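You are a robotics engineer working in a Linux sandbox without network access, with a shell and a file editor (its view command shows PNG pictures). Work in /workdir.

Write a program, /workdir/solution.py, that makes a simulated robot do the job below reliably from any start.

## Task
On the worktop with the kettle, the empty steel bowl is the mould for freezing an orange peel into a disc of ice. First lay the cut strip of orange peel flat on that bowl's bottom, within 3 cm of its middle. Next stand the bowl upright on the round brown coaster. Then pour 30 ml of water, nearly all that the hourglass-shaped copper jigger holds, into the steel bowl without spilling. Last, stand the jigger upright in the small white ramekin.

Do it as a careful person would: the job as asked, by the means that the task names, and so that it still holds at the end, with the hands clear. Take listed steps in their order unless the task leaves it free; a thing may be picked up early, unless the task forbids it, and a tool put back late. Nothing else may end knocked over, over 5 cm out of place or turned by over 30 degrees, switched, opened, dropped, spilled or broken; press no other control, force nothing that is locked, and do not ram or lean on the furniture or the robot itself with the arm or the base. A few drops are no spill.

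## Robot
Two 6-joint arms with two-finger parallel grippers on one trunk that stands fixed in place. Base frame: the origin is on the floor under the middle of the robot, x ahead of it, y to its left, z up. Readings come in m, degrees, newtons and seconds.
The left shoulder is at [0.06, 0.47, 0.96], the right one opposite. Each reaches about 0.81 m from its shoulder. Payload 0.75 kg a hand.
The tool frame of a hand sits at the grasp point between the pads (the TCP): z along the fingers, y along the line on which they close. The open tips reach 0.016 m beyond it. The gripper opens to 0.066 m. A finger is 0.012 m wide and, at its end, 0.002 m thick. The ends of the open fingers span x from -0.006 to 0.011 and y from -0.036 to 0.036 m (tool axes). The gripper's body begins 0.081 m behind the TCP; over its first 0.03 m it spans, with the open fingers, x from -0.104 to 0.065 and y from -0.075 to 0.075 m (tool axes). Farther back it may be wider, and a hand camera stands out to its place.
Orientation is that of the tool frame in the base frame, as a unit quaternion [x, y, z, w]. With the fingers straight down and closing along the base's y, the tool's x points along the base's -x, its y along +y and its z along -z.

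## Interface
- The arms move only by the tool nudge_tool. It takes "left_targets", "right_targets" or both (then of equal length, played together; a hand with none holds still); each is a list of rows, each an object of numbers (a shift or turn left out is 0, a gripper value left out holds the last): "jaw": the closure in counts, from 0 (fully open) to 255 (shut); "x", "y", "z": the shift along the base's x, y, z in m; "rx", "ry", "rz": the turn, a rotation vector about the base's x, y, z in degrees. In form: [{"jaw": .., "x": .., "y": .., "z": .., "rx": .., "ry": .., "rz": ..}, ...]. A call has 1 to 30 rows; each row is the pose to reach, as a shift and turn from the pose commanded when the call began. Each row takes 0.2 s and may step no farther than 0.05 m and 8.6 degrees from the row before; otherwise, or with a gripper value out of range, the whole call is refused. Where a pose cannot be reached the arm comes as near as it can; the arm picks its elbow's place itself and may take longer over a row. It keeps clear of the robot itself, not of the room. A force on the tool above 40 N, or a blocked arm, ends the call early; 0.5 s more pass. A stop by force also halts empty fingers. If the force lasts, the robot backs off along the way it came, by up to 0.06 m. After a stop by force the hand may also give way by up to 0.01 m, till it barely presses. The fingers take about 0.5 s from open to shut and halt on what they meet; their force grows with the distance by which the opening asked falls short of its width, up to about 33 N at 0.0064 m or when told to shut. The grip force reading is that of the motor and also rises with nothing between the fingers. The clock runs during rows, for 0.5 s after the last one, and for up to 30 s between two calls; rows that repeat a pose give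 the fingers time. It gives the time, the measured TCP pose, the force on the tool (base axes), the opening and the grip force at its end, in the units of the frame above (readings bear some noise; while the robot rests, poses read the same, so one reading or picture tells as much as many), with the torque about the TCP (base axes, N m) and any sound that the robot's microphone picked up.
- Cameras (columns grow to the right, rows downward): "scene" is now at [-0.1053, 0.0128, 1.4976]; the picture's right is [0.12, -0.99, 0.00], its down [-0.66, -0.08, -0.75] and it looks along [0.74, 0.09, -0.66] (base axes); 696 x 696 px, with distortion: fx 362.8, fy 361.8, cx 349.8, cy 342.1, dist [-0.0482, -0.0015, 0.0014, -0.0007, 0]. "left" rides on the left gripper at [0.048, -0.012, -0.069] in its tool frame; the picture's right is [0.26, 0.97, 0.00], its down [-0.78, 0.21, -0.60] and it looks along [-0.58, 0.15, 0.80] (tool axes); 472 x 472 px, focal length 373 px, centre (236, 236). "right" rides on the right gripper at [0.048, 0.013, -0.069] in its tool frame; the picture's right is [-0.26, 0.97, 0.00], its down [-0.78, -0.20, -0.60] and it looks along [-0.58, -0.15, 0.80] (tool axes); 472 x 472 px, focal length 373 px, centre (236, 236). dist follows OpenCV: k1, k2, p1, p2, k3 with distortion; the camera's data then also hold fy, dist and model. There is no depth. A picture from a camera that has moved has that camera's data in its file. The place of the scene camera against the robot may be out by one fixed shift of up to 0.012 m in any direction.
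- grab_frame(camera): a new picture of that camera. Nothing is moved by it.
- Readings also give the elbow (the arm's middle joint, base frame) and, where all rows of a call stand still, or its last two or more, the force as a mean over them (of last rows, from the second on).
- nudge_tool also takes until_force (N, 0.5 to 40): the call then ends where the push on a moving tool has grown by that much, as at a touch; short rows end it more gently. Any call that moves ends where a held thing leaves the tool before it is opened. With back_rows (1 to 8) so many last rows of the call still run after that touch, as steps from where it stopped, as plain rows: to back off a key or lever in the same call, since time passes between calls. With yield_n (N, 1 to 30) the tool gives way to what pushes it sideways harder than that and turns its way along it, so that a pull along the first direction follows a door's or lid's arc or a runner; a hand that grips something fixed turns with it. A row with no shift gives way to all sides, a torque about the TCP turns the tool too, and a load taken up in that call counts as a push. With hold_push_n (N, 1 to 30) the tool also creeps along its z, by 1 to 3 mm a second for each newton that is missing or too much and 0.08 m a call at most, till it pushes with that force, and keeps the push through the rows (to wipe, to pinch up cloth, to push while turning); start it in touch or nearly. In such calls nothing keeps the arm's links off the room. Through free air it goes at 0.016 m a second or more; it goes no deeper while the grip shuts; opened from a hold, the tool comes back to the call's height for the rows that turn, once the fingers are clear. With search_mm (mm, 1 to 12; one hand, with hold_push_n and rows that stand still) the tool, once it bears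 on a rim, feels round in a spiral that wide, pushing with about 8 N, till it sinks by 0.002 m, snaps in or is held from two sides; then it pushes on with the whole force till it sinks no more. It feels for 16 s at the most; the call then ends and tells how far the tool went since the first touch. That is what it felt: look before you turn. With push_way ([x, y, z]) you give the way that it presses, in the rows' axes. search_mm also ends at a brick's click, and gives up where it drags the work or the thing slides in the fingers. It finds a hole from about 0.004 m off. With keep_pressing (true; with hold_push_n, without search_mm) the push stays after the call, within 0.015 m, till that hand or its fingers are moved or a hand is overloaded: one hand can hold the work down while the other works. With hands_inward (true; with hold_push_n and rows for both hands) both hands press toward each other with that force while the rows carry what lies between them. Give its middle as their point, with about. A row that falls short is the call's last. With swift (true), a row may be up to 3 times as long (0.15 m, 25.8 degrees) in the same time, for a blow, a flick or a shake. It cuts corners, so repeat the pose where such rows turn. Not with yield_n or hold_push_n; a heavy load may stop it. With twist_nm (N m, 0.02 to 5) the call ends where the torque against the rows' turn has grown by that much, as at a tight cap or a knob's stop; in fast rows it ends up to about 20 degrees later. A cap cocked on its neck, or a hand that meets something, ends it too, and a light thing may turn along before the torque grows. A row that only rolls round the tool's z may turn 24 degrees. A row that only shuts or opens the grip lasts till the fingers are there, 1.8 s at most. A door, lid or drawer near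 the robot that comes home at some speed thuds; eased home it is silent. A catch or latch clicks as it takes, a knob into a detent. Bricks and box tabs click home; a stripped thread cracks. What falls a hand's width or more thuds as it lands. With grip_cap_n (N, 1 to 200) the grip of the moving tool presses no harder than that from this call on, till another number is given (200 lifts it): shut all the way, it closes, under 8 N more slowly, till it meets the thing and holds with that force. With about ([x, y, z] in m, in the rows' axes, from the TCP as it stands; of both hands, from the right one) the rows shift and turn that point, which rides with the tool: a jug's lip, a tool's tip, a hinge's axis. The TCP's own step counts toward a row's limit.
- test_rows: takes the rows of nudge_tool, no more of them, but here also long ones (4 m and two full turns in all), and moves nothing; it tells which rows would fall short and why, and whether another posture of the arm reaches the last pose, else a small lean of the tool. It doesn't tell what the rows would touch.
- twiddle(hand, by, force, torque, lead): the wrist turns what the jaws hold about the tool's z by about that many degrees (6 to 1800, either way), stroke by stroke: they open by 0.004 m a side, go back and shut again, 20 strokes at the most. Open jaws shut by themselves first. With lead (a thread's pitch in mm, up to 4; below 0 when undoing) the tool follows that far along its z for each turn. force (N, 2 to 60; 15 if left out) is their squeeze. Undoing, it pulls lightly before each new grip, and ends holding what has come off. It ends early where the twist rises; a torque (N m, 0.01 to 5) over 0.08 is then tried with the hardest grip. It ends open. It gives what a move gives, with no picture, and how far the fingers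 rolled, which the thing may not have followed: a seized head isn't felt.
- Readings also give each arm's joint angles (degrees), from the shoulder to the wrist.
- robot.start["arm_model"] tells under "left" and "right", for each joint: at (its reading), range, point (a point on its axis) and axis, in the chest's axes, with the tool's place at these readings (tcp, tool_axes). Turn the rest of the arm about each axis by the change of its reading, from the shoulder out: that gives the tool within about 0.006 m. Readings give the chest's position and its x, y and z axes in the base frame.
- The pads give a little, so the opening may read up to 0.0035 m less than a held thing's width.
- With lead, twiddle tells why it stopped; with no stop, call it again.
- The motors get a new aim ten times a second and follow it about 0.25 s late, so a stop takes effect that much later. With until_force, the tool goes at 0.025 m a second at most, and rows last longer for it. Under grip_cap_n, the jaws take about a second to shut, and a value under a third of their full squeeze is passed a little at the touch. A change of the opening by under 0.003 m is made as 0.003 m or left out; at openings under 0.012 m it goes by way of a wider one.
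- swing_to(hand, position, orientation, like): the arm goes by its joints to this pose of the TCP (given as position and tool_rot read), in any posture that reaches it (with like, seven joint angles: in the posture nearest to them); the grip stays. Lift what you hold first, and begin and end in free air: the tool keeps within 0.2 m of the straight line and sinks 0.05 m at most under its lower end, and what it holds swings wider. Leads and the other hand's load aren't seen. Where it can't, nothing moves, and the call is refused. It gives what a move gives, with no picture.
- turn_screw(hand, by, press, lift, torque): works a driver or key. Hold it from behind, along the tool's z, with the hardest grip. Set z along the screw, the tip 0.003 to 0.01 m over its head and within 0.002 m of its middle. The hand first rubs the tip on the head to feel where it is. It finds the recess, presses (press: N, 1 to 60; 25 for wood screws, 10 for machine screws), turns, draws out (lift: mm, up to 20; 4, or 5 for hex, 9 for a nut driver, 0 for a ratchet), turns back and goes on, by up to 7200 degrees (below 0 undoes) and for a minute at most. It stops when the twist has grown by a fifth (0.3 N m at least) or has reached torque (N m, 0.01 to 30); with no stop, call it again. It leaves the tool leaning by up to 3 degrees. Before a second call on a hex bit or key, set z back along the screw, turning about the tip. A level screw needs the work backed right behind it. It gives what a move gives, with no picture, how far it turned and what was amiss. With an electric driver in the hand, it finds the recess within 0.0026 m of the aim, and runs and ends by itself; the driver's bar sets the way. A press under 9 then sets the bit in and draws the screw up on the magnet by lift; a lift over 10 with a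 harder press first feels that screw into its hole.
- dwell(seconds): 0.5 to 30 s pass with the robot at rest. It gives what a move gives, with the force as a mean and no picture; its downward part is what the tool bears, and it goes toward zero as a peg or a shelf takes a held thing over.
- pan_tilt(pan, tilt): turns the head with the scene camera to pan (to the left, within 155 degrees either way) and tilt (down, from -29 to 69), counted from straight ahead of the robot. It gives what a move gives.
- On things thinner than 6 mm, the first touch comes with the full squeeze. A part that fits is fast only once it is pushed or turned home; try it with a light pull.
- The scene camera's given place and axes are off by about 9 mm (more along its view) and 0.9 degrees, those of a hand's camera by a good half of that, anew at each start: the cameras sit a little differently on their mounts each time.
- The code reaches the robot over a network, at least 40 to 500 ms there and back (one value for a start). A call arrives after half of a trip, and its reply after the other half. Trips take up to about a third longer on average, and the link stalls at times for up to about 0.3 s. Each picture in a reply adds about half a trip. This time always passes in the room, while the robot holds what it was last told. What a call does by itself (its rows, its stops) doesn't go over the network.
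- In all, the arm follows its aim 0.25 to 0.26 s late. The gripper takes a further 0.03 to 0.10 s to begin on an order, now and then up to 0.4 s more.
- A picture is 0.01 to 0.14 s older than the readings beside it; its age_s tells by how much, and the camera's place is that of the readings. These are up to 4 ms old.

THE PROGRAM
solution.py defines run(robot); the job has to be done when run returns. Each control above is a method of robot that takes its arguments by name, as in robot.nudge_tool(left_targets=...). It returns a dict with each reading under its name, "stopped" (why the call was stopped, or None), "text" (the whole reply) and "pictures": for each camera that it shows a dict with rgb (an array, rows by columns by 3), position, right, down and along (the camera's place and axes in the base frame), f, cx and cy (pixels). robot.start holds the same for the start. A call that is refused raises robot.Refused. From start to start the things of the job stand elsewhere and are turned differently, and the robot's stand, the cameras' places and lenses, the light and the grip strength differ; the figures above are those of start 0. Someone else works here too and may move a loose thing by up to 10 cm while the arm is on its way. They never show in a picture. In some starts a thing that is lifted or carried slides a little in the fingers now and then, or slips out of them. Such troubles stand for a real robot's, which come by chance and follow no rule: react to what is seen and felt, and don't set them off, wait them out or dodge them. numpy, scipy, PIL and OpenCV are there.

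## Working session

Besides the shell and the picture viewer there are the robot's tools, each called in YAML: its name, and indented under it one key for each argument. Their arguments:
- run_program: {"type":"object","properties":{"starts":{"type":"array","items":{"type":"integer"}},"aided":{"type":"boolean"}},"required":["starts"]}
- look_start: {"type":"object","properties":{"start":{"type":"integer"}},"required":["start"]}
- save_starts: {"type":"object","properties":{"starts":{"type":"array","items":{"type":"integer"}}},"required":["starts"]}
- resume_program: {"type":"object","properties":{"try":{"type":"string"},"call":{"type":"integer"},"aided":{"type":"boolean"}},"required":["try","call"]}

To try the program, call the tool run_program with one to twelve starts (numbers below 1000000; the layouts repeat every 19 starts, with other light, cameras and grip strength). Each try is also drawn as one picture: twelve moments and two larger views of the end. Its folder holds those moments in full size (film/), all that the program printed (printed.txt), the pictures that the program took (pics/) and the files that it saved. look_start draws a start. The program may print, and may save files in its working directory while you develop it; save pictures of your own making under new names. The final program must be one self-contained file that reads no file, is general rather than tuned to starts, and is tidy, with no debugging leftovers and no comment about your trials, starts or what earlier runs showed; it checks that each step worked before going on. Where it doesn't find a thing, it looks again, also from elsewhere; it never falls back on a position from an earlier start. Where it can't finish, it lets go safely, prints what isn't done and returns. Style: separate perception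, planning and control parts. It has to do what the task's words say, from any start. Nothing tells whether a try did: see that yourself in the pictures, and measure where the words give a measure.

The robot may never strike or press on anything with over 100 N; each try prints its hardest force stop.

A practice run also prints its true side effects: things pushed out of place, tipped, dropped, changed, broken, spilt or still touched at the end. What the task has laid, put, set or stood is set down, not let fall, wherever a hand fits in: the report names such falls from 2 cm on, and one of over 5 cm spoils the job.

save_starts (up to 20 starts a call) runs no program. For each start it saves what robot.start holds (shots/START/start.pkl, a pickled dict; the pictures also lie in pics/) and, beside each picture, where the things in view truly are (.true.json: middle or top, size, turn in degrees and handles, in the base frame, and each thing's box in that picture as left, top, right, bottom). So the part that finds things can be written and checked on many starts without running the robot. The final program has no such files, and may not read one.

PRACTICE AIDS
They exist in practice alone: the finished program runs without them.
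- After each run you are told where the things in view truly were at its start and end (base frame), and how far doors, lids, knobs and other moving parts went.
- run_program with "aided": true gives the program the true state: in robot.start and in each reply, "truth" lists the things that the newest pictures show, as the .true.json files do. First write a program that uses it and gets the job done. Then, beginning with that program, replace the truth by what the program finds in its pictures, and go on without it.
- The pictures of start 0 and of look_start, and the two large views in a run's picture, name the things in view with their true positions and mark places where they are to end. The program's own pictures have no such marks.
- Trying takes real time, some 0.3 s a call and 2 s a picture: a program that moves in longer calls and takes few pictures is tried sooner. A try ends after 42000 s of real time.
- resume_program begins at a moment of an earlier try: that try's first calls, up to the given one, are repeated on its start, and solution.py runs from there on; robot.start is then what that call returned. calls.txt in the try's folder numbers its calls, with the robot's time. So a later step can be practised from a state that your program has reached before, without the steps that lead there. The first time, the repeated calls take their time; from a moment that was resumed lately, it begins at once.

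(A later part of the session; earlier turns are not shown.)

run_program:
  starts: [608,609,610,611,612,613,614,615,616,617,622,624]

```text
start 608: the program ran to its end; ended at 327 s after 220 calls; force stops 0; side effects: none; picture: runs/047_start608/film.png
truly, at the start (base frame, m): orange peel middle [0.43, 0.08, 0.914]; steel cube bowl middle [0.507, 0.322, 0.938], turned 59.0 degrees; coaster middle [0.525, 0.093, 0.913], turned 162.0 degrees; tall copper jigger middle [0.505, -0.277, 0.971], turned -52.0 degrees; ramekin middle [0.552, -0.078, 0.933], turned -1.0 degrees; kettle switch middle [0.599, -0.503, 0.948], turned to 0.0 degrees (shut 0.0, open 14.0); kettle lid middle [0.673, -0.421, 1.125], turned to -0.0 degrees (shut 0.0, open 82.0); kettle middle [0.682, -0.448, 1.024], turned -70.0 degrees; kettle base middle [0.671, -0.418, 0.921], turned -70.0 degrees
truly, at the end (base frame, m): orange peel middle [0.522, 0.091, 0.924]; steel cube bowl middle [0.523, 0.091, 0.944], turned 36.0 degrees; tall copper jigger middle [0.551, -0.079, 0.979], turned -86.0 degrees; ramekin middle [0.552, -0.078, 0.933], turned -1.0 degrees; orange middle [0.761, -0.047, 0.953]; top sink run drawer middle [0.574, 0.105, 0.787], slid to 0.0 (shut 0.0, open 0.475); orange middle [0.806, -0.111, 0.953]; white fruit bowl middle [0.807, -0.065, 0.934], turned -90.0 degrees; kettle base middle [0.671, -0.418, 0.921], turned -70.0 degrees; kettle lid middle [0.673, -0.421, 1.125], turned to -0.0 degrees (shut 0.0, open 82.0); orange middle [0.854, -0.049, 0.953]; kettle middle [0.682, -0.448, 1.024], turned -70.0 degrees; kettle switch middle [0.599, -0.503, 0.948], turned to 0.0 degrees (shut 0.0, open 14.0); second sink run drawer middle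 [0.574, 0.105, 0.641], slid to 0.0 (shut 0.0, open 0.475)
truly, parts that move: kettle switch turns from 0 (shut) to 14 (open) degrees: 0 at the start, 0 to 0 on the way, 0 at the end; kettle lid turns from 0 (shut) to 82 (open) degrees: -0 at the start, -0 to -0 on the way, -0 at the end; top sink run drawer slides from 0 (shut) to 475 (open) mm: 0 at the start, 0 to 0 on the way, 0 at the end; second sink run drawer slides from 0 (shut) to 475 (open) mm: 0 at the start, 0 to 0 on the way, 0 at the end
water 37.445868461238014
ending took 13.0
Done.
calls 220 time 326.3 water 37.445868461238014

start 609: the program ran to its end; ended at 289 s after 211 calls; force stops 0; side effects: none; picture: runs/047_start609/film.png
truly, at the start (base frame, m): orange peel middle [0.38, 0.18, 0.914]; steel cube bowl middle [0.559, 0.365, 0.938], turned 94.0 degrees; coaster middle [0.539, 0.169, 0.913], turned 123.0 degrees; tall copper jigger middle [0.314, -0.042, 0.971], turned 5.0 degrees; ramekin middle [0.549, -0.044, 0.933], turned 137.0 degrees; kettle switch middle [0.549, -0.403, 0.948], turned to 0.0 degrees (shut 0.0, open 14.0); kettle lid middle [0.623, -0.321, 1.125], turned to -0.0 degrees (shut 0.0, open 82.0); kettle middle [0.632, -0.348, 1.024], turned -70.0 degrees; kettle base middle [0.621, -0.318, 0.921], turned -70.0 degrees
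truly, at the end (base frame, m): steel cube bowl middle [0.535, 0.17, 0.944], turned 70.0 degrees; tall copper jigger middle [0.544, -0.05, 0.979], turned 15.0 degrees; ramekin middle [0.549, -0.044, 0.933], turned 137.0 degrees; orange middle [0.711, 0.053, 0.953]; orange middle [0.756, -0.011, 0.953]; white fruit bowl middle [0.757, 0.035, 0.934], turned -90.0 degrees; top sink run drawer middle [0.524, 0.205, 0.787], slid to 0.0 (shut 0.0, open 0.475); orange middle [0.804, 0.051, 0.953]; kettle switch middle [0.549, -0.403, 0.948], turned to 0.0 degrees (shut 0.0, open 14.0); kettle base middle [0.621, -0.318, 0.921], turned -70.0 degrees; kettle lid middle [0.623, -0.321, 1.125], turned to -0.0 degrees (shut 0.0, open 82.0); kettle middle [0.632, -0.348, 1.024], turned -70.0 degrees; second sink run drawer middle [0.524, 0.205, 0.641], slid to 0.0 (shut 0.0, open 0.475)
truly, parts that move: kettle switch turns from 0 (shut) to 14 (open) degrees: 0 at the start, 0 to 0 on the way, 0 at the end; kettle lid turns from 0 (shut) to 82 (open) degrees: -0 at the start, -0 to -0 on the way, -0 at the end; top sink run drawer slides from 0 (shut) to 475 (open) mm: 0 at the start, 0 to 0 on the way, 0 at the end; second sink run drawer slides from 0 (shut) to 475 (open) mm: 0 at the start, 0 to 0 on the way, 0 at the end
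water 37.67583383920082
ending took 10.3
Done.
calls 211 time 288.5 water 37.67583383920082

start 610: the program ran to its end; ended at 320 s after 218 calls; force stops 0; side effects: none; picture: runs/047_start610/film.png
truly, at the start (base frame, m): orange peel middle [0.38, 0.03, 0.914]; steel cube bowl middle [0.652, 0.183, 0.938], turned -80.0 degrees; coaster middle [0.46, -0.02, 0.913], turned -14.0 degrees; tall copper jigger middle [0.445, -0.137, 0.971], turned 174.0 degrees; ramekin middle [0.534, -0.245, 0.933], turned -154.0 degrees
truly, at the end (base frame, m): orange peel middle [0.448, -0.012, 0.924]; steel cube bowl middle [0.45, -0.017, 0.944], turned -128.0 degrees; tall copper jigger middle [0.532, -0.246, 0.979], turned 146.0 degrees; ramekin middle [0.534, -0.245, 0.933], turned -154.0 degrees; kettle lid middle [0.622, -0.471, 1.125], turned to -0.0 degrees (shut 0.0, open 82.0); kettle middle [0.632, -0.498, 1.024], turned -70.0 degrees; kettle base middle [0.621, -0.468, 0.921], turned -70.0 degrees; kettle switch middle [0.549, -0.553, 0.948], turned to 0.0 degrees (shut 0.0, open 14.0); orange middle [0.756, -0.162, 0.953]; orange middle [0.711, -0.097, 0.953]; white fruit bowl middle [0.757, -0.115, 0.934], turned -90.0 degrees; orange middle [0.804, -0.099, 0.953]; kettle base cord middle [0.825, -0.548, 0.946]; top sink run drawer middle [0.524, 0.055, 0.787], slid to 0.0 (shut 0.0, open 0.475)
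truly, parts that move: kettle lid turns from 0 (shut) to 82 (open) degrees: -0 at the start, -0 to -0 on the way, -0 at the end; kettle switch turns from 0 (shut) to 14 (open) degrees: 0 at the start, 0 to 0 on the way, 0 at the end; top sink run drawer slides from 0 (shut) to 475 (open) mm: 0 at the start, 0 to 0 on the way, 0 at the end; second sink run drawer slides from 0 (shut) to 475 (open) mm: 0 at the start, 0 to 0 on the way, 0 at the end; tap lever turns from 0 (shut) to 40 (open) degrees: 0 at the start, 0 to 0 on the way, 0 at the end
Trouble: the peel does not lie in the middle of the bowl
water 36.98714688426204
ending took 11.2
Done.
calls 218 time 319.0 water 36.98714688426204

start 611: the program ran to its end; ended at 231 s after 200 calls; force stops 0; side effects: none; picture: runs/047_start611/film.png
truly, at the start (base frame, m): orange peel middle [0.33, 0.13, 0.914]; steel cube bowl middle [0.559, 0.32, 0.938], turned 36.0 degrees; coaster middle [0.507, 0.085, 0.913], turned -64.0 degrees; tall copper jigger middle [0.383, 0.009, 0.971], turned -66.0 degrees; ramekin middle [0.518, -0.147, 0.933], turned 149.0 degrees; kettle switch middle [0.499, -0.453, 0.948], turned to 0.0 degrees (shut 0.0, open 14.0); kettle lid middle [0.573, -0.371, 1.125], turned to -0.0 degrees (shut 0.0, open 82.0); kettle middle [0.582, -0.398, 1.024], turned -70.0 degrees; kettle base middle [0.571, -0.368, 0.921], turned -70.0 degrees; top sink run drawer middle [0.474, 0.155, 0.787], slid to 0.0 (shut 0.0, open 0.475)
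truly, at the end (base frame, m): orange peel middle [0.507, 0.081, 0.924]; steel cube bowl middle [0.506, 0.082, 0.944], turned 16.0 degrees; tall copper jigger middle [0.522, -0.151, 0.979], turned -88.0 degrees; ramekin middle [0.518, -0.147, 0.933], turned 149.0 degrees; kettle base middle [0.571, -0.368, 0.921], turned -70.0 degrees; kettle lid middle [0.573, -0.371, 1.125], turned to -0.0 degrees (shut 0.0, open 82.0); kettle middle [0.582, -0.398, 1.024], turned -70.0 degrees; orange middle [0.661, 0.003, 0.953]; orange middle [0.706, -0.061, 0.953]; kettle switch middle [0.499, -0.453, 0.948], turned to 0.0 degrees (shut 0.0, open 14.0); white fruit bowl middle [0.707, -0.015, 0.934], turned -90.0 degrees; orange middle [0.754, 0.001, 0.953]; top sink run drawer middle [0.474, 0.155, 0.787], slid to 0.0 (shut 0.0, open 0.475)
truly, parts that move: kettle switch turns from 0 (shut) to 14 (open) degrees: 0 at the start, 0 to 0 on the way, 0 at the end; kettle lid turns from 0 (shut) to 82 (open) degrees: -0 at the start, -0 to -0 on the way, -0 at the end; top sink run drawer slides from 0 (shut) to 475 (open) mm: 0 at the start, 0 to 0 on the way, 0 at the end; second sink run drawer slides from 0 (shut) to 475 (open) mm: 0 at the start, 0 to 0 on the way, 0 at the end; tap lever turns from 0 (shut) to 40 (open) degrees: 0 at the start, 0 to 0 on the way, 0 at the end
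water 37.21751437774437
ending took 10.0
Done.
calls 200 time 231.2 water 37.21751437774437

start 612: the program ran to its end; ended at 640 s after 457 calls; force stops 0; side effects: none; picture: runs/047_start612/film.png
truly, at the start (base frame, m): orange peel middle [0.33, 0.13, 0.914]; steel cube bowl middle [0.472, 0.373, 0.938], turned -148.0 degrees; coaster middle [0.47, 0.01, 0.913], turned 111.0 degrees; tall copper jigger middle [0.339, 0.005, 0.971], turned -27.0 degrees; ramekin middle [0.514, -0.121, 0.933], turned 93.0 degrees; kettle switch middle [0.499, -0.453, 0.948], turned to 0.0 degrees (shut 0.0, open 14.0); kettle lid middle [0.573, -0.371, 1.125], turned to -0.0 degrees (shut 0.0, open 82.0); kettle middle [0.582, -0.398, 1.024], turned -70.0 degrees; kettle base middle [0.571, -0.368, 0.921], turned -70.0 degrees; top sink run drawer middle [0.474, 0.155, 0.787], slid to 0.0 (shut 0.0, open 0.475)
truly, at the end (base frame, m): orange peel middle [0.473, 0.021, 0.924]; steel cube bowl middle [0.471, 0.013, 0.944], turned 147.0 degrees; tall copper jigger middle [0.339, 0.005, 0.971], turned -27.0 degrees; ramekin middle [0.514, -0.121, 0.933], turned 93.0 degrees; kettle switch middle [0.499, -0.453, 0.948], turned to 0.0 degrees (shut 0.0, open 14.0); kettle lid middle [0.573, -0.371, 1.125], turned to -0.0 degrees (shut 0.0, open 82.0); kettle middle [0.582, -0.398, 1.024], turned -70.0 degrees; kettle base middle [0.571, -0.368, 0.921], turned -70.0 degrees
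truly, parts that move: kettle switch turns from 0 (shut) to 14 (open) degrees: 0 at the start, 0 to 0 on the way, 0 at the end; kettle lid turns from 0 (shut) to 82 (open) degrees: -0 at the start, -0 to -0 on the way, -0 at the end; top sink run drawer slides from 0 (shut) to 475 (open) mm: 0 at the start, 0 to 0 on the way, 0 at the end; second sink run drawer slides from 0 (shut) to 475 (open) mm: 0 at the start, 0 to 0 on the way, 0 at the end; tap lever turns from 0 (shut) to 40 (open) degrees: 0 at the start, 0 to 0 on the way, 0 at the end
Trouble: there is no reachable and clear pose to take the peel
Trouble: there is no reachable and clear pose to take the peel
Trouble: there is no reachable and clear pose to take the peel
Trouble: there is no reachable and clear pose to take the peel
Trouble: there is no reachable and clear pose to take the peel
Trouble: there is no reachable and clear pose to take the peel
Trouble: there is no reachable and clear pose to take the peel
Trouble: there is no reachable and clear pose to take the peel
Not done: pour the water, stand the jigger in the ramekin (there is no reachable and clear pose to take the peel).
calls 457 time 639.6 water None

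start 613: the program ran to its end; ended at 306 s after 200 calls; force stops 0; side effects: none; picture: runs/047_start613/film.png
truly, at the start (base frame, m): orange peel middle [0.33, 0.13, 0.914]; steel cube bowl middle [0.521, 0.354, 0.938], turned -12.0 degrees; coaster middle [0.338, -0.003, 0.913], turned -153.0 degrees; tall copper jigger middle [0.442, -0.166, 0.971], turned -164.0 degrees; ramekin middle [0.535, -0.116, 0.933], turned -3.0 degrees; kettle switch middle [0.499, -0.453, 0.948], turned to 0.0 degrees (shut 0.0, open 14.0); kettle lid middle [0.573, -0.371, 1.125], turned to -0.0 degrees (shut 0.0, open 82.0); kettle middle [0.582, -0.398, 1.024], turned -70.0 degrees; kettle base middle [0.571, -0.368, 0.921], turned -70.0 degrees; top sink run drawer middle [0.474, 0.155, 0.787], slid to 0.0 (shut 0.0, open 0.475)
truly, at the end (base frame, m): orange peel middle [0.344, 0.0, 0.924]; steel cube bowl middle [0.339, -0.003, 0.944], turned -57.0 degrees; tall copper jigger middle [0.541, -0.114, 0.979], turned -165.0 degrees; ramekin middle [0.535, -0.116, 0.933], turned -3.0 degrees; orange middle [0.661, 0.003, 0.953]; orange middle [0.706, -0.061, 0.953]; kettle base middle [0.571, -0.368, 0.921], turned -70.0 degrees; kettle lid middle [0.573, -0.371, 1.125], turned to -0.0 degrees (shut 0.0, open 82.0); kettle middle [0.582, -0.398, 1.024], turned -70.0 degrees; white fruit bowl middle [0.707, -0.015, 0.934], turned -90.0 degrees; kettle switch middle [0.499, -0.453, 0.948], turned to 0.0 degrees (shut 0.0, open 14.0); orange middle [0.754, 0.001, 0.953]; top sink run drawer middle [0.474, 0.155, 0.787], slid to 0.0 (shut 0.0, open 0.475)
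truly, parts that move: kettle switch turns from 0 (shut) to 14 (open) degrees: 0 at the start, 0 to 0 on the way, 0 at the end; kettle lid turns from 0 (shut) to 82 (open) degrees: -0 at the start, -0 to -0 on the way, -0 at the end; top sink run drawer slides from 0 (shut) to 475 (open) mm: 0 at the start, 0 to 0 on the way, 0 at the end; second sink run drawer slides from 0 (shut) to 475 (open) mm: 0 at the start, 0 to 0 on the way, 0 at the end; tap lever turns from 0 (shut) to 40 (open) degrees: 0 at the start, 0 to 0 on the way, 0 at the end
water 38.37179711077041
ending took 11.4
Done.
calls 200 time 305.3 water 38.37179711077041

start 614: the program ran to its end; ended at 367 s after 293 calls; force stops 0; side effects: none; picture: runs/047_start614/film.png
truly, at the start (base frame, m): orange peel middle [0.43, 0.13, 0.914]; steel cube bowl middle [0.436, 0.286, 0.938], turned -103.0 degrees; coaster middle [0.542, 0.069, 0.913], turned 68.0 degrees; tall copper jigger middle [0.467, -0.111, 0.971], turned 77.0 degrees; ramekin middle [0.603, -0.097, 0.933], turned 126.0 degrees; kettle switch middle [0.599, -0.453, 0.948], turned to 0.0 degrees (shut 0.0, open 14.0); kettle lid middle [0.673, -0.371, 1.125], turned to -0.0 degrees (shut 0.0, open 82.0); kettle middle [0.682, -0.398, 1.024], turned -70.0 degrees
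truly, at the end (base frame, m): orange peel middle [0.537, 0.066, 0.924]; steel cube bowl middle [0.539, 0.069, 0.944], turned -116.0 degrees; tall copper jigger middle [0.605, -0.097, 0.979], turned 117.0 degrees; ramekin middle [0.603, -0.097, 0.933], turned 127.0 degrees; orange middle [0.761, 0.003, 0.953]; orange middle [0.806, -0.061, 0.953]; kettle base middle [0.671, -0.368, 0.921], turned -70.0 degrees; white fruit bowl middle [0.807, -0.015, 0.934], turned -90.0 degrees; kettle lid middle [0.673, -0.371, 1.125], turned to -0.0 degrees (shut 0.0, open 82.0); kettle middle [0.682, -0.398, 1.024], turned -70.0 degrees; top sink run drawer middle [0.574, 0.155, 0.787], slid to 0.0 (shut 0.0, open 0.475); kettle switch middle [0.599, -0.453, 0.948], turned to 0.0 degrees (shut 0.0, open 14.0); orange middle [0.854, 0.001, 0.953]
truly, parts that move: kettle switch turns from 0 (shut) to 14 (open) degrees: 0 at the start, 0 to 0 on the way, 0 at the end; kettle lid turns from 0 (shut) to 82 (open) degrees: -0 at the start, -0 to -0 on the way, -0 at the end; top sink run drawer slides from 0 (shut) to 475 (open) mm: 0 at the start, 0 to 0 on the way, 0 at the end; second sink run drawer slides from 0 (shut) to 475 (open) mm: 0 at the start, 0 to 0 on the way, 0 at the end
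Trouble: the peel has not turned over
water 37.67583383920082
ending took 9.6
Done.
calls 293 time 366.6 water 37.67583383920082

start 615: the program ran to its end; ended at 254 s after 210 calls; force stops 0; side effects: none; picture: runs/047_start615/film.png
truly, at the start (base frame, m): orange peel middle [0.33, 0.08, 0.914]; steel cube bowl middle [0.356, 0.212, 0.938], turned -155.0 degrees; coaster middle [0.464, -0.004, 0.913], turned 12.0 degrees; tall copper jigger middle [0.295, -0.258, 0.971], turned 82.0 degrees; ramekin middle [0.492, -0.164, 0.933], turned -91.0 degrees; top sink run drawer middle [0.474, 0.105, 0.787], slid to 0.0 (shut 0.0, open 0.475); kettle lid middle [0.573, -0.421, 1.125], turned to -0.0 degrees (shut 0.0, open 82.0); orange middle [0.661, -0.047, 0.953]
truly, at the end (base frame, m): orange peel middle [0.468, -0.002, 0.924]; steel cube bowl middle [0.467, -0.005, 0.944], turned -167.0 degrees; tall copper jigger middle [0.494, -0.16, 0.979], turned 68.0 degrees; ramekin middle [0.492, -0.164, 0.933], turned -91.0 degrees; orange middle [0.661, -0.047, 0.953]; kettle lid middle [0.573, -0.421, 1.125], turned to -0.0 degrees (shut 0.0, open 82.0); orange middle [0.706, -0.111, 0.953]; kettle base middle [0.571, -0.418, 0.921], turned -70.0 degrees; kettle middle [0.582, -0.448, 1.024], turned -70.0 degrees; white fruit bowl middle [0.707, -0.065, 0.934], turned -90.0 degrees; kettle switch middle [0.499, -0.503, 0.948], turned to 0.0 degrees (shut 0.0, open 14.0); orange middle [0.754, -0.049, 0.953]; top sink run drawer middle [0.474, 0.105, 0.787], slid to 0.0 (shut 0.0, open 0.475)
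truly, parts that move: top sink run drawer slides from 0 (shut) to 475 (open) mm: 0 at the start, 0 to 0 on the way, 0 at the end; kettle lid turns from 0 (shut) to 82 (open) degrees: -0 at the start, -0 to -0 on the way, -0 at the end; kettle switch turns from 0 (shut) to 14 (open) degrees: 0 at the start, 0 to 0 on the way, 0 at the end; second sink run drawer slides from 0 (shut) to 475 (open) mm: 0 at the start, 0 to 0 on the way, 0 at the end
water 37.67745079845211
ending took 10.6
Done.
calls 210 time 253.8 water 37.67745079845211

start 616: the program ran to its end; ended at 294 s after 201 calls; force stops 0; side effects: none; picture: runs/047_start616/film.png
truly, at the start (base frame, m): orange peel middle [0.33, 0.13, 0.914]; steel cube bowl middle [0.539, 0.376, 0.938], turned -31.0 degrees; coaster middle [0.51, 0.044, 0.913], turned -103.0 degrees; tall copper jigger middle [0.432, -0.12, 0.971], turned -86.0 degrees; ramekin middle [0.554, -0.194, 0.933], turned -178.0 degrees; kettle switch middle [0.499, -0.453, 0.948], turned to 0.0 degrees (shut 0.0, open 14.0); kettle lid middle [0.573, -0.371, 1.125], turned to -0.0 degrees (shut 0.0, open 82.0); kettle middle [0.582, -0.398, 1.024], turned -70.0 degrees; kettle base middle [0.571, -0.368, 0.921], turned -70.0 degrees; top sink run drawer middle [0.474, 0.155, 0.787], slid to 0.0 (shut 0.0, open 0.475)
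truly, at the end (base frame, m): orange peel middle [0.514, 0.051, 0.924]; steel cube bowl middle [0.511, 0.045, 0.944], turned -82.0 degrees; tall copper jigger middle [0.554, -0.193, 0.979], turned -107.0 degrees; ramekin middle [0.554, -0.194, 0.933], turned -178.0 degrees; kettle lid middle [0.573, -0.371, 1.125], turned to -0.0 degrees (shut 0.0, open 82.0); kettle base middle [0.571, -0.368, 0.921], turned -70.0 degrees; kettle middle [0.582, -0.398, 1.024], turned -70.0 degrees; kettle switch middle [0.499, -0.453, 0.948], turned to 0.0 degrees (shut 0.0, open 14.0); orange middle [0.706, -0.061, 0.953]; orange middle [0.661, 0.003, 0.953]; white fruit bowl middle [0.707, -0.015, 0.934], turned -90.0 degrees; orange middle [0.754, 0.001, 0.953]; kettle base cord middle [0.776, -0.448, 0.946]; top sink run drawer middle [0.474, 0.155, 0.787], slid to 0.0 (shut 0.0, open 0.475)
truly, parts that move: kettle switch turns from 0 (shut) to 14 (open) degrees: 0 at the start, 0 to 0 on the way, 0 at the end; kettle lid turns from 0 (shut) to 82 (open) degrees: -0 at the start, -0 to -0 on the way, -0 at the end; top sink run drawer slides from 0 (shut) to 475 (open) mm: 0 at the start, 0 to 0 on the way, 0 at the end; second sink run drawer slides from 0 (shut) to 475 (open) mm: 0 at the start, 0 to 0 on the way, 0 at the end; tap lever turns from 0 (shut) to 40 (open) degrees: 0 at the start, 0 to 0 on the way, 0 at the end; tap spout turns from 0 (shut) to 60 (open) degrees: 0 at the start, 0 to 0 on the way, 0 at the end
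water 36.5336485604533
ending took 12.0
Done.
calls 201 time 293.7 water 36.5336485604533

start 617: the program ran to its end; ended at 265 s after 203 calls; force stops 0; side effects: none; picture: runs/047_start617/film.png
truly, at the start (base frame, m): orange peel middle [0.33, 0.18, 0.914]; steel cube bowl middle [0.564, 0.301, 0.938], turned 140.0 degrees; coaster middle [0.512, 0.097, 0.913], turned -95.0 degrees; tall copper jigger middle [0.354, -0.038, 0.971], turned -125.0 degrees; ramekin middle [0.484, -0.104, 0.933], turned 88.0 degrees; kettle switch middle [0.499, -0.403, 0.948], turned to 0.0 degrees (shut 0.0, open 14.0); kettle lid middle [0.573, -0.321, 1.125], turned to -0.0 degrees (shut 0.0, open 82.0); kettle middle [0.582, -0.348, 1.024], turned -70.0 degrees; kettle base middle [0.571, -0.318, 0.921], turned -70.0 degrees; top sink run drawer middle [0.474, 0.205, 0.787], slid to 0.0 (shut 0.0, open 0.475); orange middle [0.661, 0.053, 0.953]
truly, at the end (base frame, m): orange peel middle [0.504, 0.099, 0.924]; steel cube bowl middle [0.501, 0.098, 0.944], turned 118.0 degrees; tall copper jigger middle [0.492, -0.102, 0.979], turned -137.0 degrees; ramekin middle [0.484, -0.104, 0.933], turned 88.0 degrees; kettle base middle [0.571, -0.318, 0.921], turned -70.0 degrees; kettle middle [0.582, -0.348, 1.024], turned -70.0 degrees; kettle lid middle [0.573, -0.321, 1.125], turned to -0.0 degrees (shut 0.0, open 82.0); kettle switch middle [0.499, -0.403, 0.948], turned to 0.0 degrees (shut 0.0, open 14.0); orange middle [0.661, 0.053, 0.953]; orange middle [0.706, -0.011, 0.953]; white fruit bowl middle [0.707, 0.035, 0.934], turned -90.0 degrees; orange middle [0.754, 0.051, 0.953]; top sink run drawer middle [0.474, 0.205, 0.787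], slid to 0.0 (shut 0.0, open 0.475)
truly, parts that move: kettle switch turns from 0 (shut) to 14 (open) degrees: 0 at the start, 0 to 0 on the way, 0 at the end; kettle lid turns from 0 (shut) to 82 (open) degrees: -0 at the start, -0 to -0 on the way, -0 at the end; top sink run drawer slides from 0 (shut) to 475 (open) mm: 0 at the start, 0 to 0 on the way, 0 at the end; second sink run drawer slides from 0 (shut) to 475 (open) mm: 0 at the start, 0 to 0 on the way, 0 at the end
water 36.53204576315733
ending took 10.1
Done.
calls 203 time 265.0 water 36.53204576315733

start 622: the program ran to its end; ended at 334 s after 267 calls; force stops 0; side effects: none; picture: runs/047_start622/film.png
truly, at the start (base frame, m): orange peel middle [0.38, 0.08, 0.914]; steel cube bowl middle [0.421, 0.246, 0.938], turned -16.0 degrees; coaster middle [0.436, -0.01, 0.913], turned 119.0 degrees; tall copper jigger middle [0.463, -0.122, 0.971], turned 110.0 degrees; ramekin middle [0.576, -0.095, 0.933], turned 98.0 degrees; kettle switch middle [0.549, -0.503, 0.948], turned to 0.0 degrees (shut 0.0, open 14.0); kettle lid middle [0.623, -0.421, 1.125], turned to -0.0 degrees (shut 0.0, open 82.0); kettle middle [0.632, -0.448, 1.024], turned -70.0 degrees; kettle base middle [0.621, -0.418, 0.921], turned -70.0 degrees; top sink run drawer middle [0.524, 0.105, 0.787], slid to 0.0 (shut 0.0, open 0.475)
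truly, at the end (base frame, m): orange peel middle [0.435, -0.006, 0.924]; steel cube bowl middle [0.434, -0.007, 0.944], turned -39.0 degrees; tall copper jigger middle [0.578, -0.093, 0.979], turned 66.0 degrees; ramekin middle [0.576, -0.095, 0.933], turned 98.0 degrees; orange middle [0.711, -0.047, 0.953]; orange middle [0.756, -0.111, 0.953]; white fruit bowl middle [0.757, -0.065, 0.934], turned -90.0 degrees; kettle lid middle [0.623, -0.421, 1.125], turned to -0.0 degrees (shut 0.0, open 82.0); orange middle [0.804, -0.049, 0.953]; kettle base middle [0.621, -0.418, 0.921], turned -70.0 degrees; kettle middle [0.632, -0.448, 1.024], turned -70.0 degrees; top sink run drawer middle [0.524, 0.105, 0.787], slid to 0.0 (shut 0.0, open 0.475); kettle switch middle [0.549, -0.503, 0.948], turned to 0.0 degrees (shut 0.0, open 14.0)
truly, parts that move: kettle switch turns from 0 (shut) to 14 (open) degrees: 0 at the start, 0 to 0 on the way, 0 at the end; kettle lid turns from 0 (shut) to 82 (open) degrees: -0 at the start, -0 to -0 on the way, -0 at the end; top sink run drawer slides from 0 (shut) to 475 (open) mm: 0 at the start, 0 to 0 on the way, 0 at the end; second sink run drawer slides from 0 (shut) to 475 (open) mm: 0 at the start, 0 to 0 on the way, 0 at the end; third sink run drawer slides from 0 (shut) to 475 (open) mm: 0 at the start, 0 to 0 on the way, 0 at the end
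Trouble: the peel has not turned over
water 38.02381547498561
ending took 10.6
Done.
calls 267 time 334.2 water 38.02381547498561

start 624: the program ran to its end; ended at 279 s after 198 calls; force stops 0; side effects: none; picture: runs/047_start624/film.png
truly, at the start (base frame, m): orange peel middle [0.33, 0.13, 0.914]; steel cube bowl middle [0.397, 0.266, 0.938], turned 18.0 degrees; coaster middle [0.349, 0.029, 0.913], turned 139.0 degrees; tall copper jigger middle [0.333, -0.217, 0.971], turned 76.0 degrees; ramekin middle [0.481, -0.047, 0.933], turned 95.0 degrees; kettle switch middle [0.499, -0.453, 0.948], turned to 0.0 degrees (shut 0.0, open 14.0); kettle lid middle [0.573, -0.371, 1.125], turned to -0.0 degrees (shut 0.0, open 82.0); kettle middle [0.582, -0.398, 1.024], turned -70.0 degrees; kettle base middle [0.571, -0.368, 0.921], turned -70.0 degrees; top sink run drawer middle [0.474, 0.155, 0.787], slid to 0.0 (shut 0.0, open 0.475)
truly, at the end (base frame, m): orange peel middle [0.349, 0.026, 0.924]; steel cube bowl middle [0.347, 0.029, 0.944], turned -5.0 degrees; tall copper jigger middle [0.481, -0.042, 0.979], turned 83.0 degrees; ramekin middle [0.481, -0.047, 0.933], turned 95.0 degrees; orange middle [0.661, 0.003, 0.953]; orange middle [0.706, -0.061, 0.953]; kettle lid middle [0.573, -0.371, 1.125], turned to -0.0 degrees (shut 0.0, open 82.0); white fruit bowl middle [0.707, -0.015, 0.934], turned -90.0 degrees; kettle base middle [0.571, -0.368, 0.921], turned -70.0 degrees; kettle middle [0.582, -0.398, 1.024], turned -70.0 degrees; orange middle [0.754, 0.001, 0.953]; kettle switch middle [0.499, -0.453, 0.948], turned to 0.0 degrees (shut 0.0, open 14.0); top sink run drawer middle [0.474, 0.155, 0.787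], slid to 0.0 (shut 0.0, open 0.475)
truly, parts that move: kettle switch turns from 0 (shut) to 14 (open) degrees: 0 at the start, 0 to 0 on the way, 0 at the end; kettle lid turns from 0 (shut) to 82 (open) degrees: -0 at the start, -0 to -0 on the way, -0 at the end; top sink run drawer slides from 0 (shut) to 475 (open) mm: 0 at the start, 0 to 0 on the way, 0 at the end; second sink run drawer slides from 0 (shut) to 475 (open) mm: 0 at the start, 0 to 0 on the way, 0 at the end; tap lever turns from 0 (shut) to 40 (open) degrees: 0 at the start, 0 to 0 on the way, 0 at the end
water 38.02381547498561
ending took 10.3
Done.
calls 198 time 278.0 water 38.02381547498561
```

```bash
cd /workdir; cp -r src src_v2; grep -n -m1 -A30 ">> stand_bowl" runs/047_start612/dev.txt | tail -3; awk '/>> let_go/{n++} n>=2' runs/047_start612/dev.txt | head -36 | cut -c1-170; grep -E "aslant|PRINT T" runs/047*/dev.txt | sed -E 's/runs.047_start//; s/.dev.txt:\[[0-9]+ [0-9]+s\] +//; s/aslant cost [0-9.]+//' | uniq | cut -c1-70
```

```text
101-[146 180s]    travel left [0.28  0.498 1.16 ] err (-1 1 2) q [  8. -24.  94.  -1. 108.   8.]
102-[147 180s]    put peel [0.595 0.002 0.924] was [0.476 0.016 0.919]
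103-[147 180s] look scene ('bowl', 'coaster') p b j r | j:0.53/0.91/1.00 b:0.50/0.85/0.88 cW:- r:0.37/0.78/0.98
[136 163s] >> let_go
[136 163s]    put bowl [0.472 0.009 0.923] was None
[137 166s]    jaws (0.025,) 0.0252 0.0
[139 168s]    glide left [0.456 0.1   1.012] err (0 0 1) 0.3
[140 168s] look left ('bowl',) b | d(0 -0 1)(-0.2 -0.0 0.3) je(0.0 -0.0 -0.2 -0.7 -1.8 -1.3) | b:0.31/0.93/0.13
[141 170s]    jaws (0.066,) 0.0656 0.0
[143 174s]    travel left [0.393 0.071 1.058] err (0 0 0) q [-50.  26.  55.   0.  88.  -2.]
[144 174s]    put peel [0.482 0.013 0.915] was None
[144 174s] look left ('bowl', 'peel') p b j r | d(0 -1 0)(-0.1 -0.1 0.3) je(-0.1 -0.0 -0.2 -0.6 -1.9 -1.5) | j:0.30/0.71/0.39 b:0.39/0.76/0.72 r:0.42/0.83/0.69
[146 180s]    travel left [0.28  0.498 1.16 ] err (-1 1 2) q [  8. -24.  94.  -1. 108.   8.]
[147 180s]    put peel [0.595 0.002 0.924] was [0.476 0.016 0.919]
[147 180s] look scene ('bowl', 'coaster') p b j r | j:0.53/0.91/1.00 b:0.50/0.85/0.88 cW:- r:0.37/0.78/0.98
[147 180s] >> pour_water
[147 180s] >> lay_peel
[148 180s] look left ('peel',)  | d(0 1 0)(0.1 -0.0 0.4) je(-0.1 -0.0 -0.2 -0.4 -1.8 -1.6) | 
[148 180s] >> find
[149 180s] look scene ('peel',) b j r | j:0.53/0.90/1.00 b:0.50/0.85/0.88 r:0.37/0.78/0.98
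[150 181s]    travel left [0.28  0.498 1.16 ] err (-1 2 0) q [  8. -24.  94.   0. 108.   7.]
[151 182s]    travel right [ 0.28  -0.498  1.16 ] err (2 -0 -3) q [ -8. -23.  95.   1. 107.  -8.]
[152 182s] look scene ('peel',) b j r | j:0.54/0.91/1.00 b:0.50/0.85/0.88 r:0.37/0.78/0.98
[153 184s]    jaws (0.066,) 0.0656 0.0
[156 190s]    travel left [0.465 0.09  1.05 ] err (0 -0 -0) q [-44.  23.  63.   1.  69.  -3.]
[157 190s] look left ('peel',) b | d(-1 -0 -1)(-0.0 0.2 0.1) je(-0.1 0.0 -0.2 -0.6 -1.7 -1.5) | b:0.30/0.73/0.41
[159 195s]    travel left [0.28  0.498 1.16 ] err (-2 3 4) q [  8. -24.  93.  -0. 109.   8.]
[160 195s]    put peel [0.606 0.002 0.915] was None
[160 195s] look scene ('peel',) p b j r | j:0.54/0.91/1.00 b:0.50/0.85/0.88 r:0.36/0.78/0.97
[161 197s]    jaws (0.066,) 0.0656 0.0
[164 203s]    travel left [0.491 0.074 1.027] err (-1 -1 -2) q [-43.  30.  56.   1.  69.  -2.]
[165 203s] look left ('peel',) b | d(0 -0 -0)(0.0 -0.2 -0.1) je(-0.1 0.0 -0.2 -0.5 -2.0 -1.3) | b:0.37/0.89/0.36
[165 203s] >> find
[166 203s] look scene ('peel',) b j r | j:0.54/0.91/1.00 b:0.49/0.88/0.76 r:0.36/0.78/0.97
[168 209s]    travel left [0.28  0.498 1.16 ] err (-2 4 4) q [  9. -24.  94.  -0. 108.   8.]
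[169 210s]    travel right [ 0.28  -0.498  1.16 ] err (-0 1 1) q [ -7. -24.  94.   0. 108.  -7.]
[170 210s] look scene ('peel',) b j r | j:0.53/0.90/1.00 b:0.49/0.85/0.88 r:0.37/0.78/0.97
[171 211s]    jaws (0.066,) 0.0656 0.1
[174 217s]    travel left [0.466 0.089 1.05 ] err (-0 0 -1) q [-44.  23.  63.   1.  69.  -3.]
608 pointed end down lean 38
609 pointed end down lean 38
610 pointed end down lean 38
610PRINT Trouble: the peel does not lie in the middle of the bowl
611 pointed end up lean 38
612 pointed end up lean 38
612PRINT Trouble: there is no reachable and clear pose to take the pee
613 pointed end up lean 38
614 pointed end down lean 38
614PRINT Trouble: the peel has not turned over
614 pointed end up lean 38
615 pointed end down lean 38
616 pointed end up lean 38
617 pointed end down lean 38
622 pointed end down lean 38
622PRINT Trouble: the peel has not turned over
622 pointed end up lean 18
624 pointed end down lean 38
```

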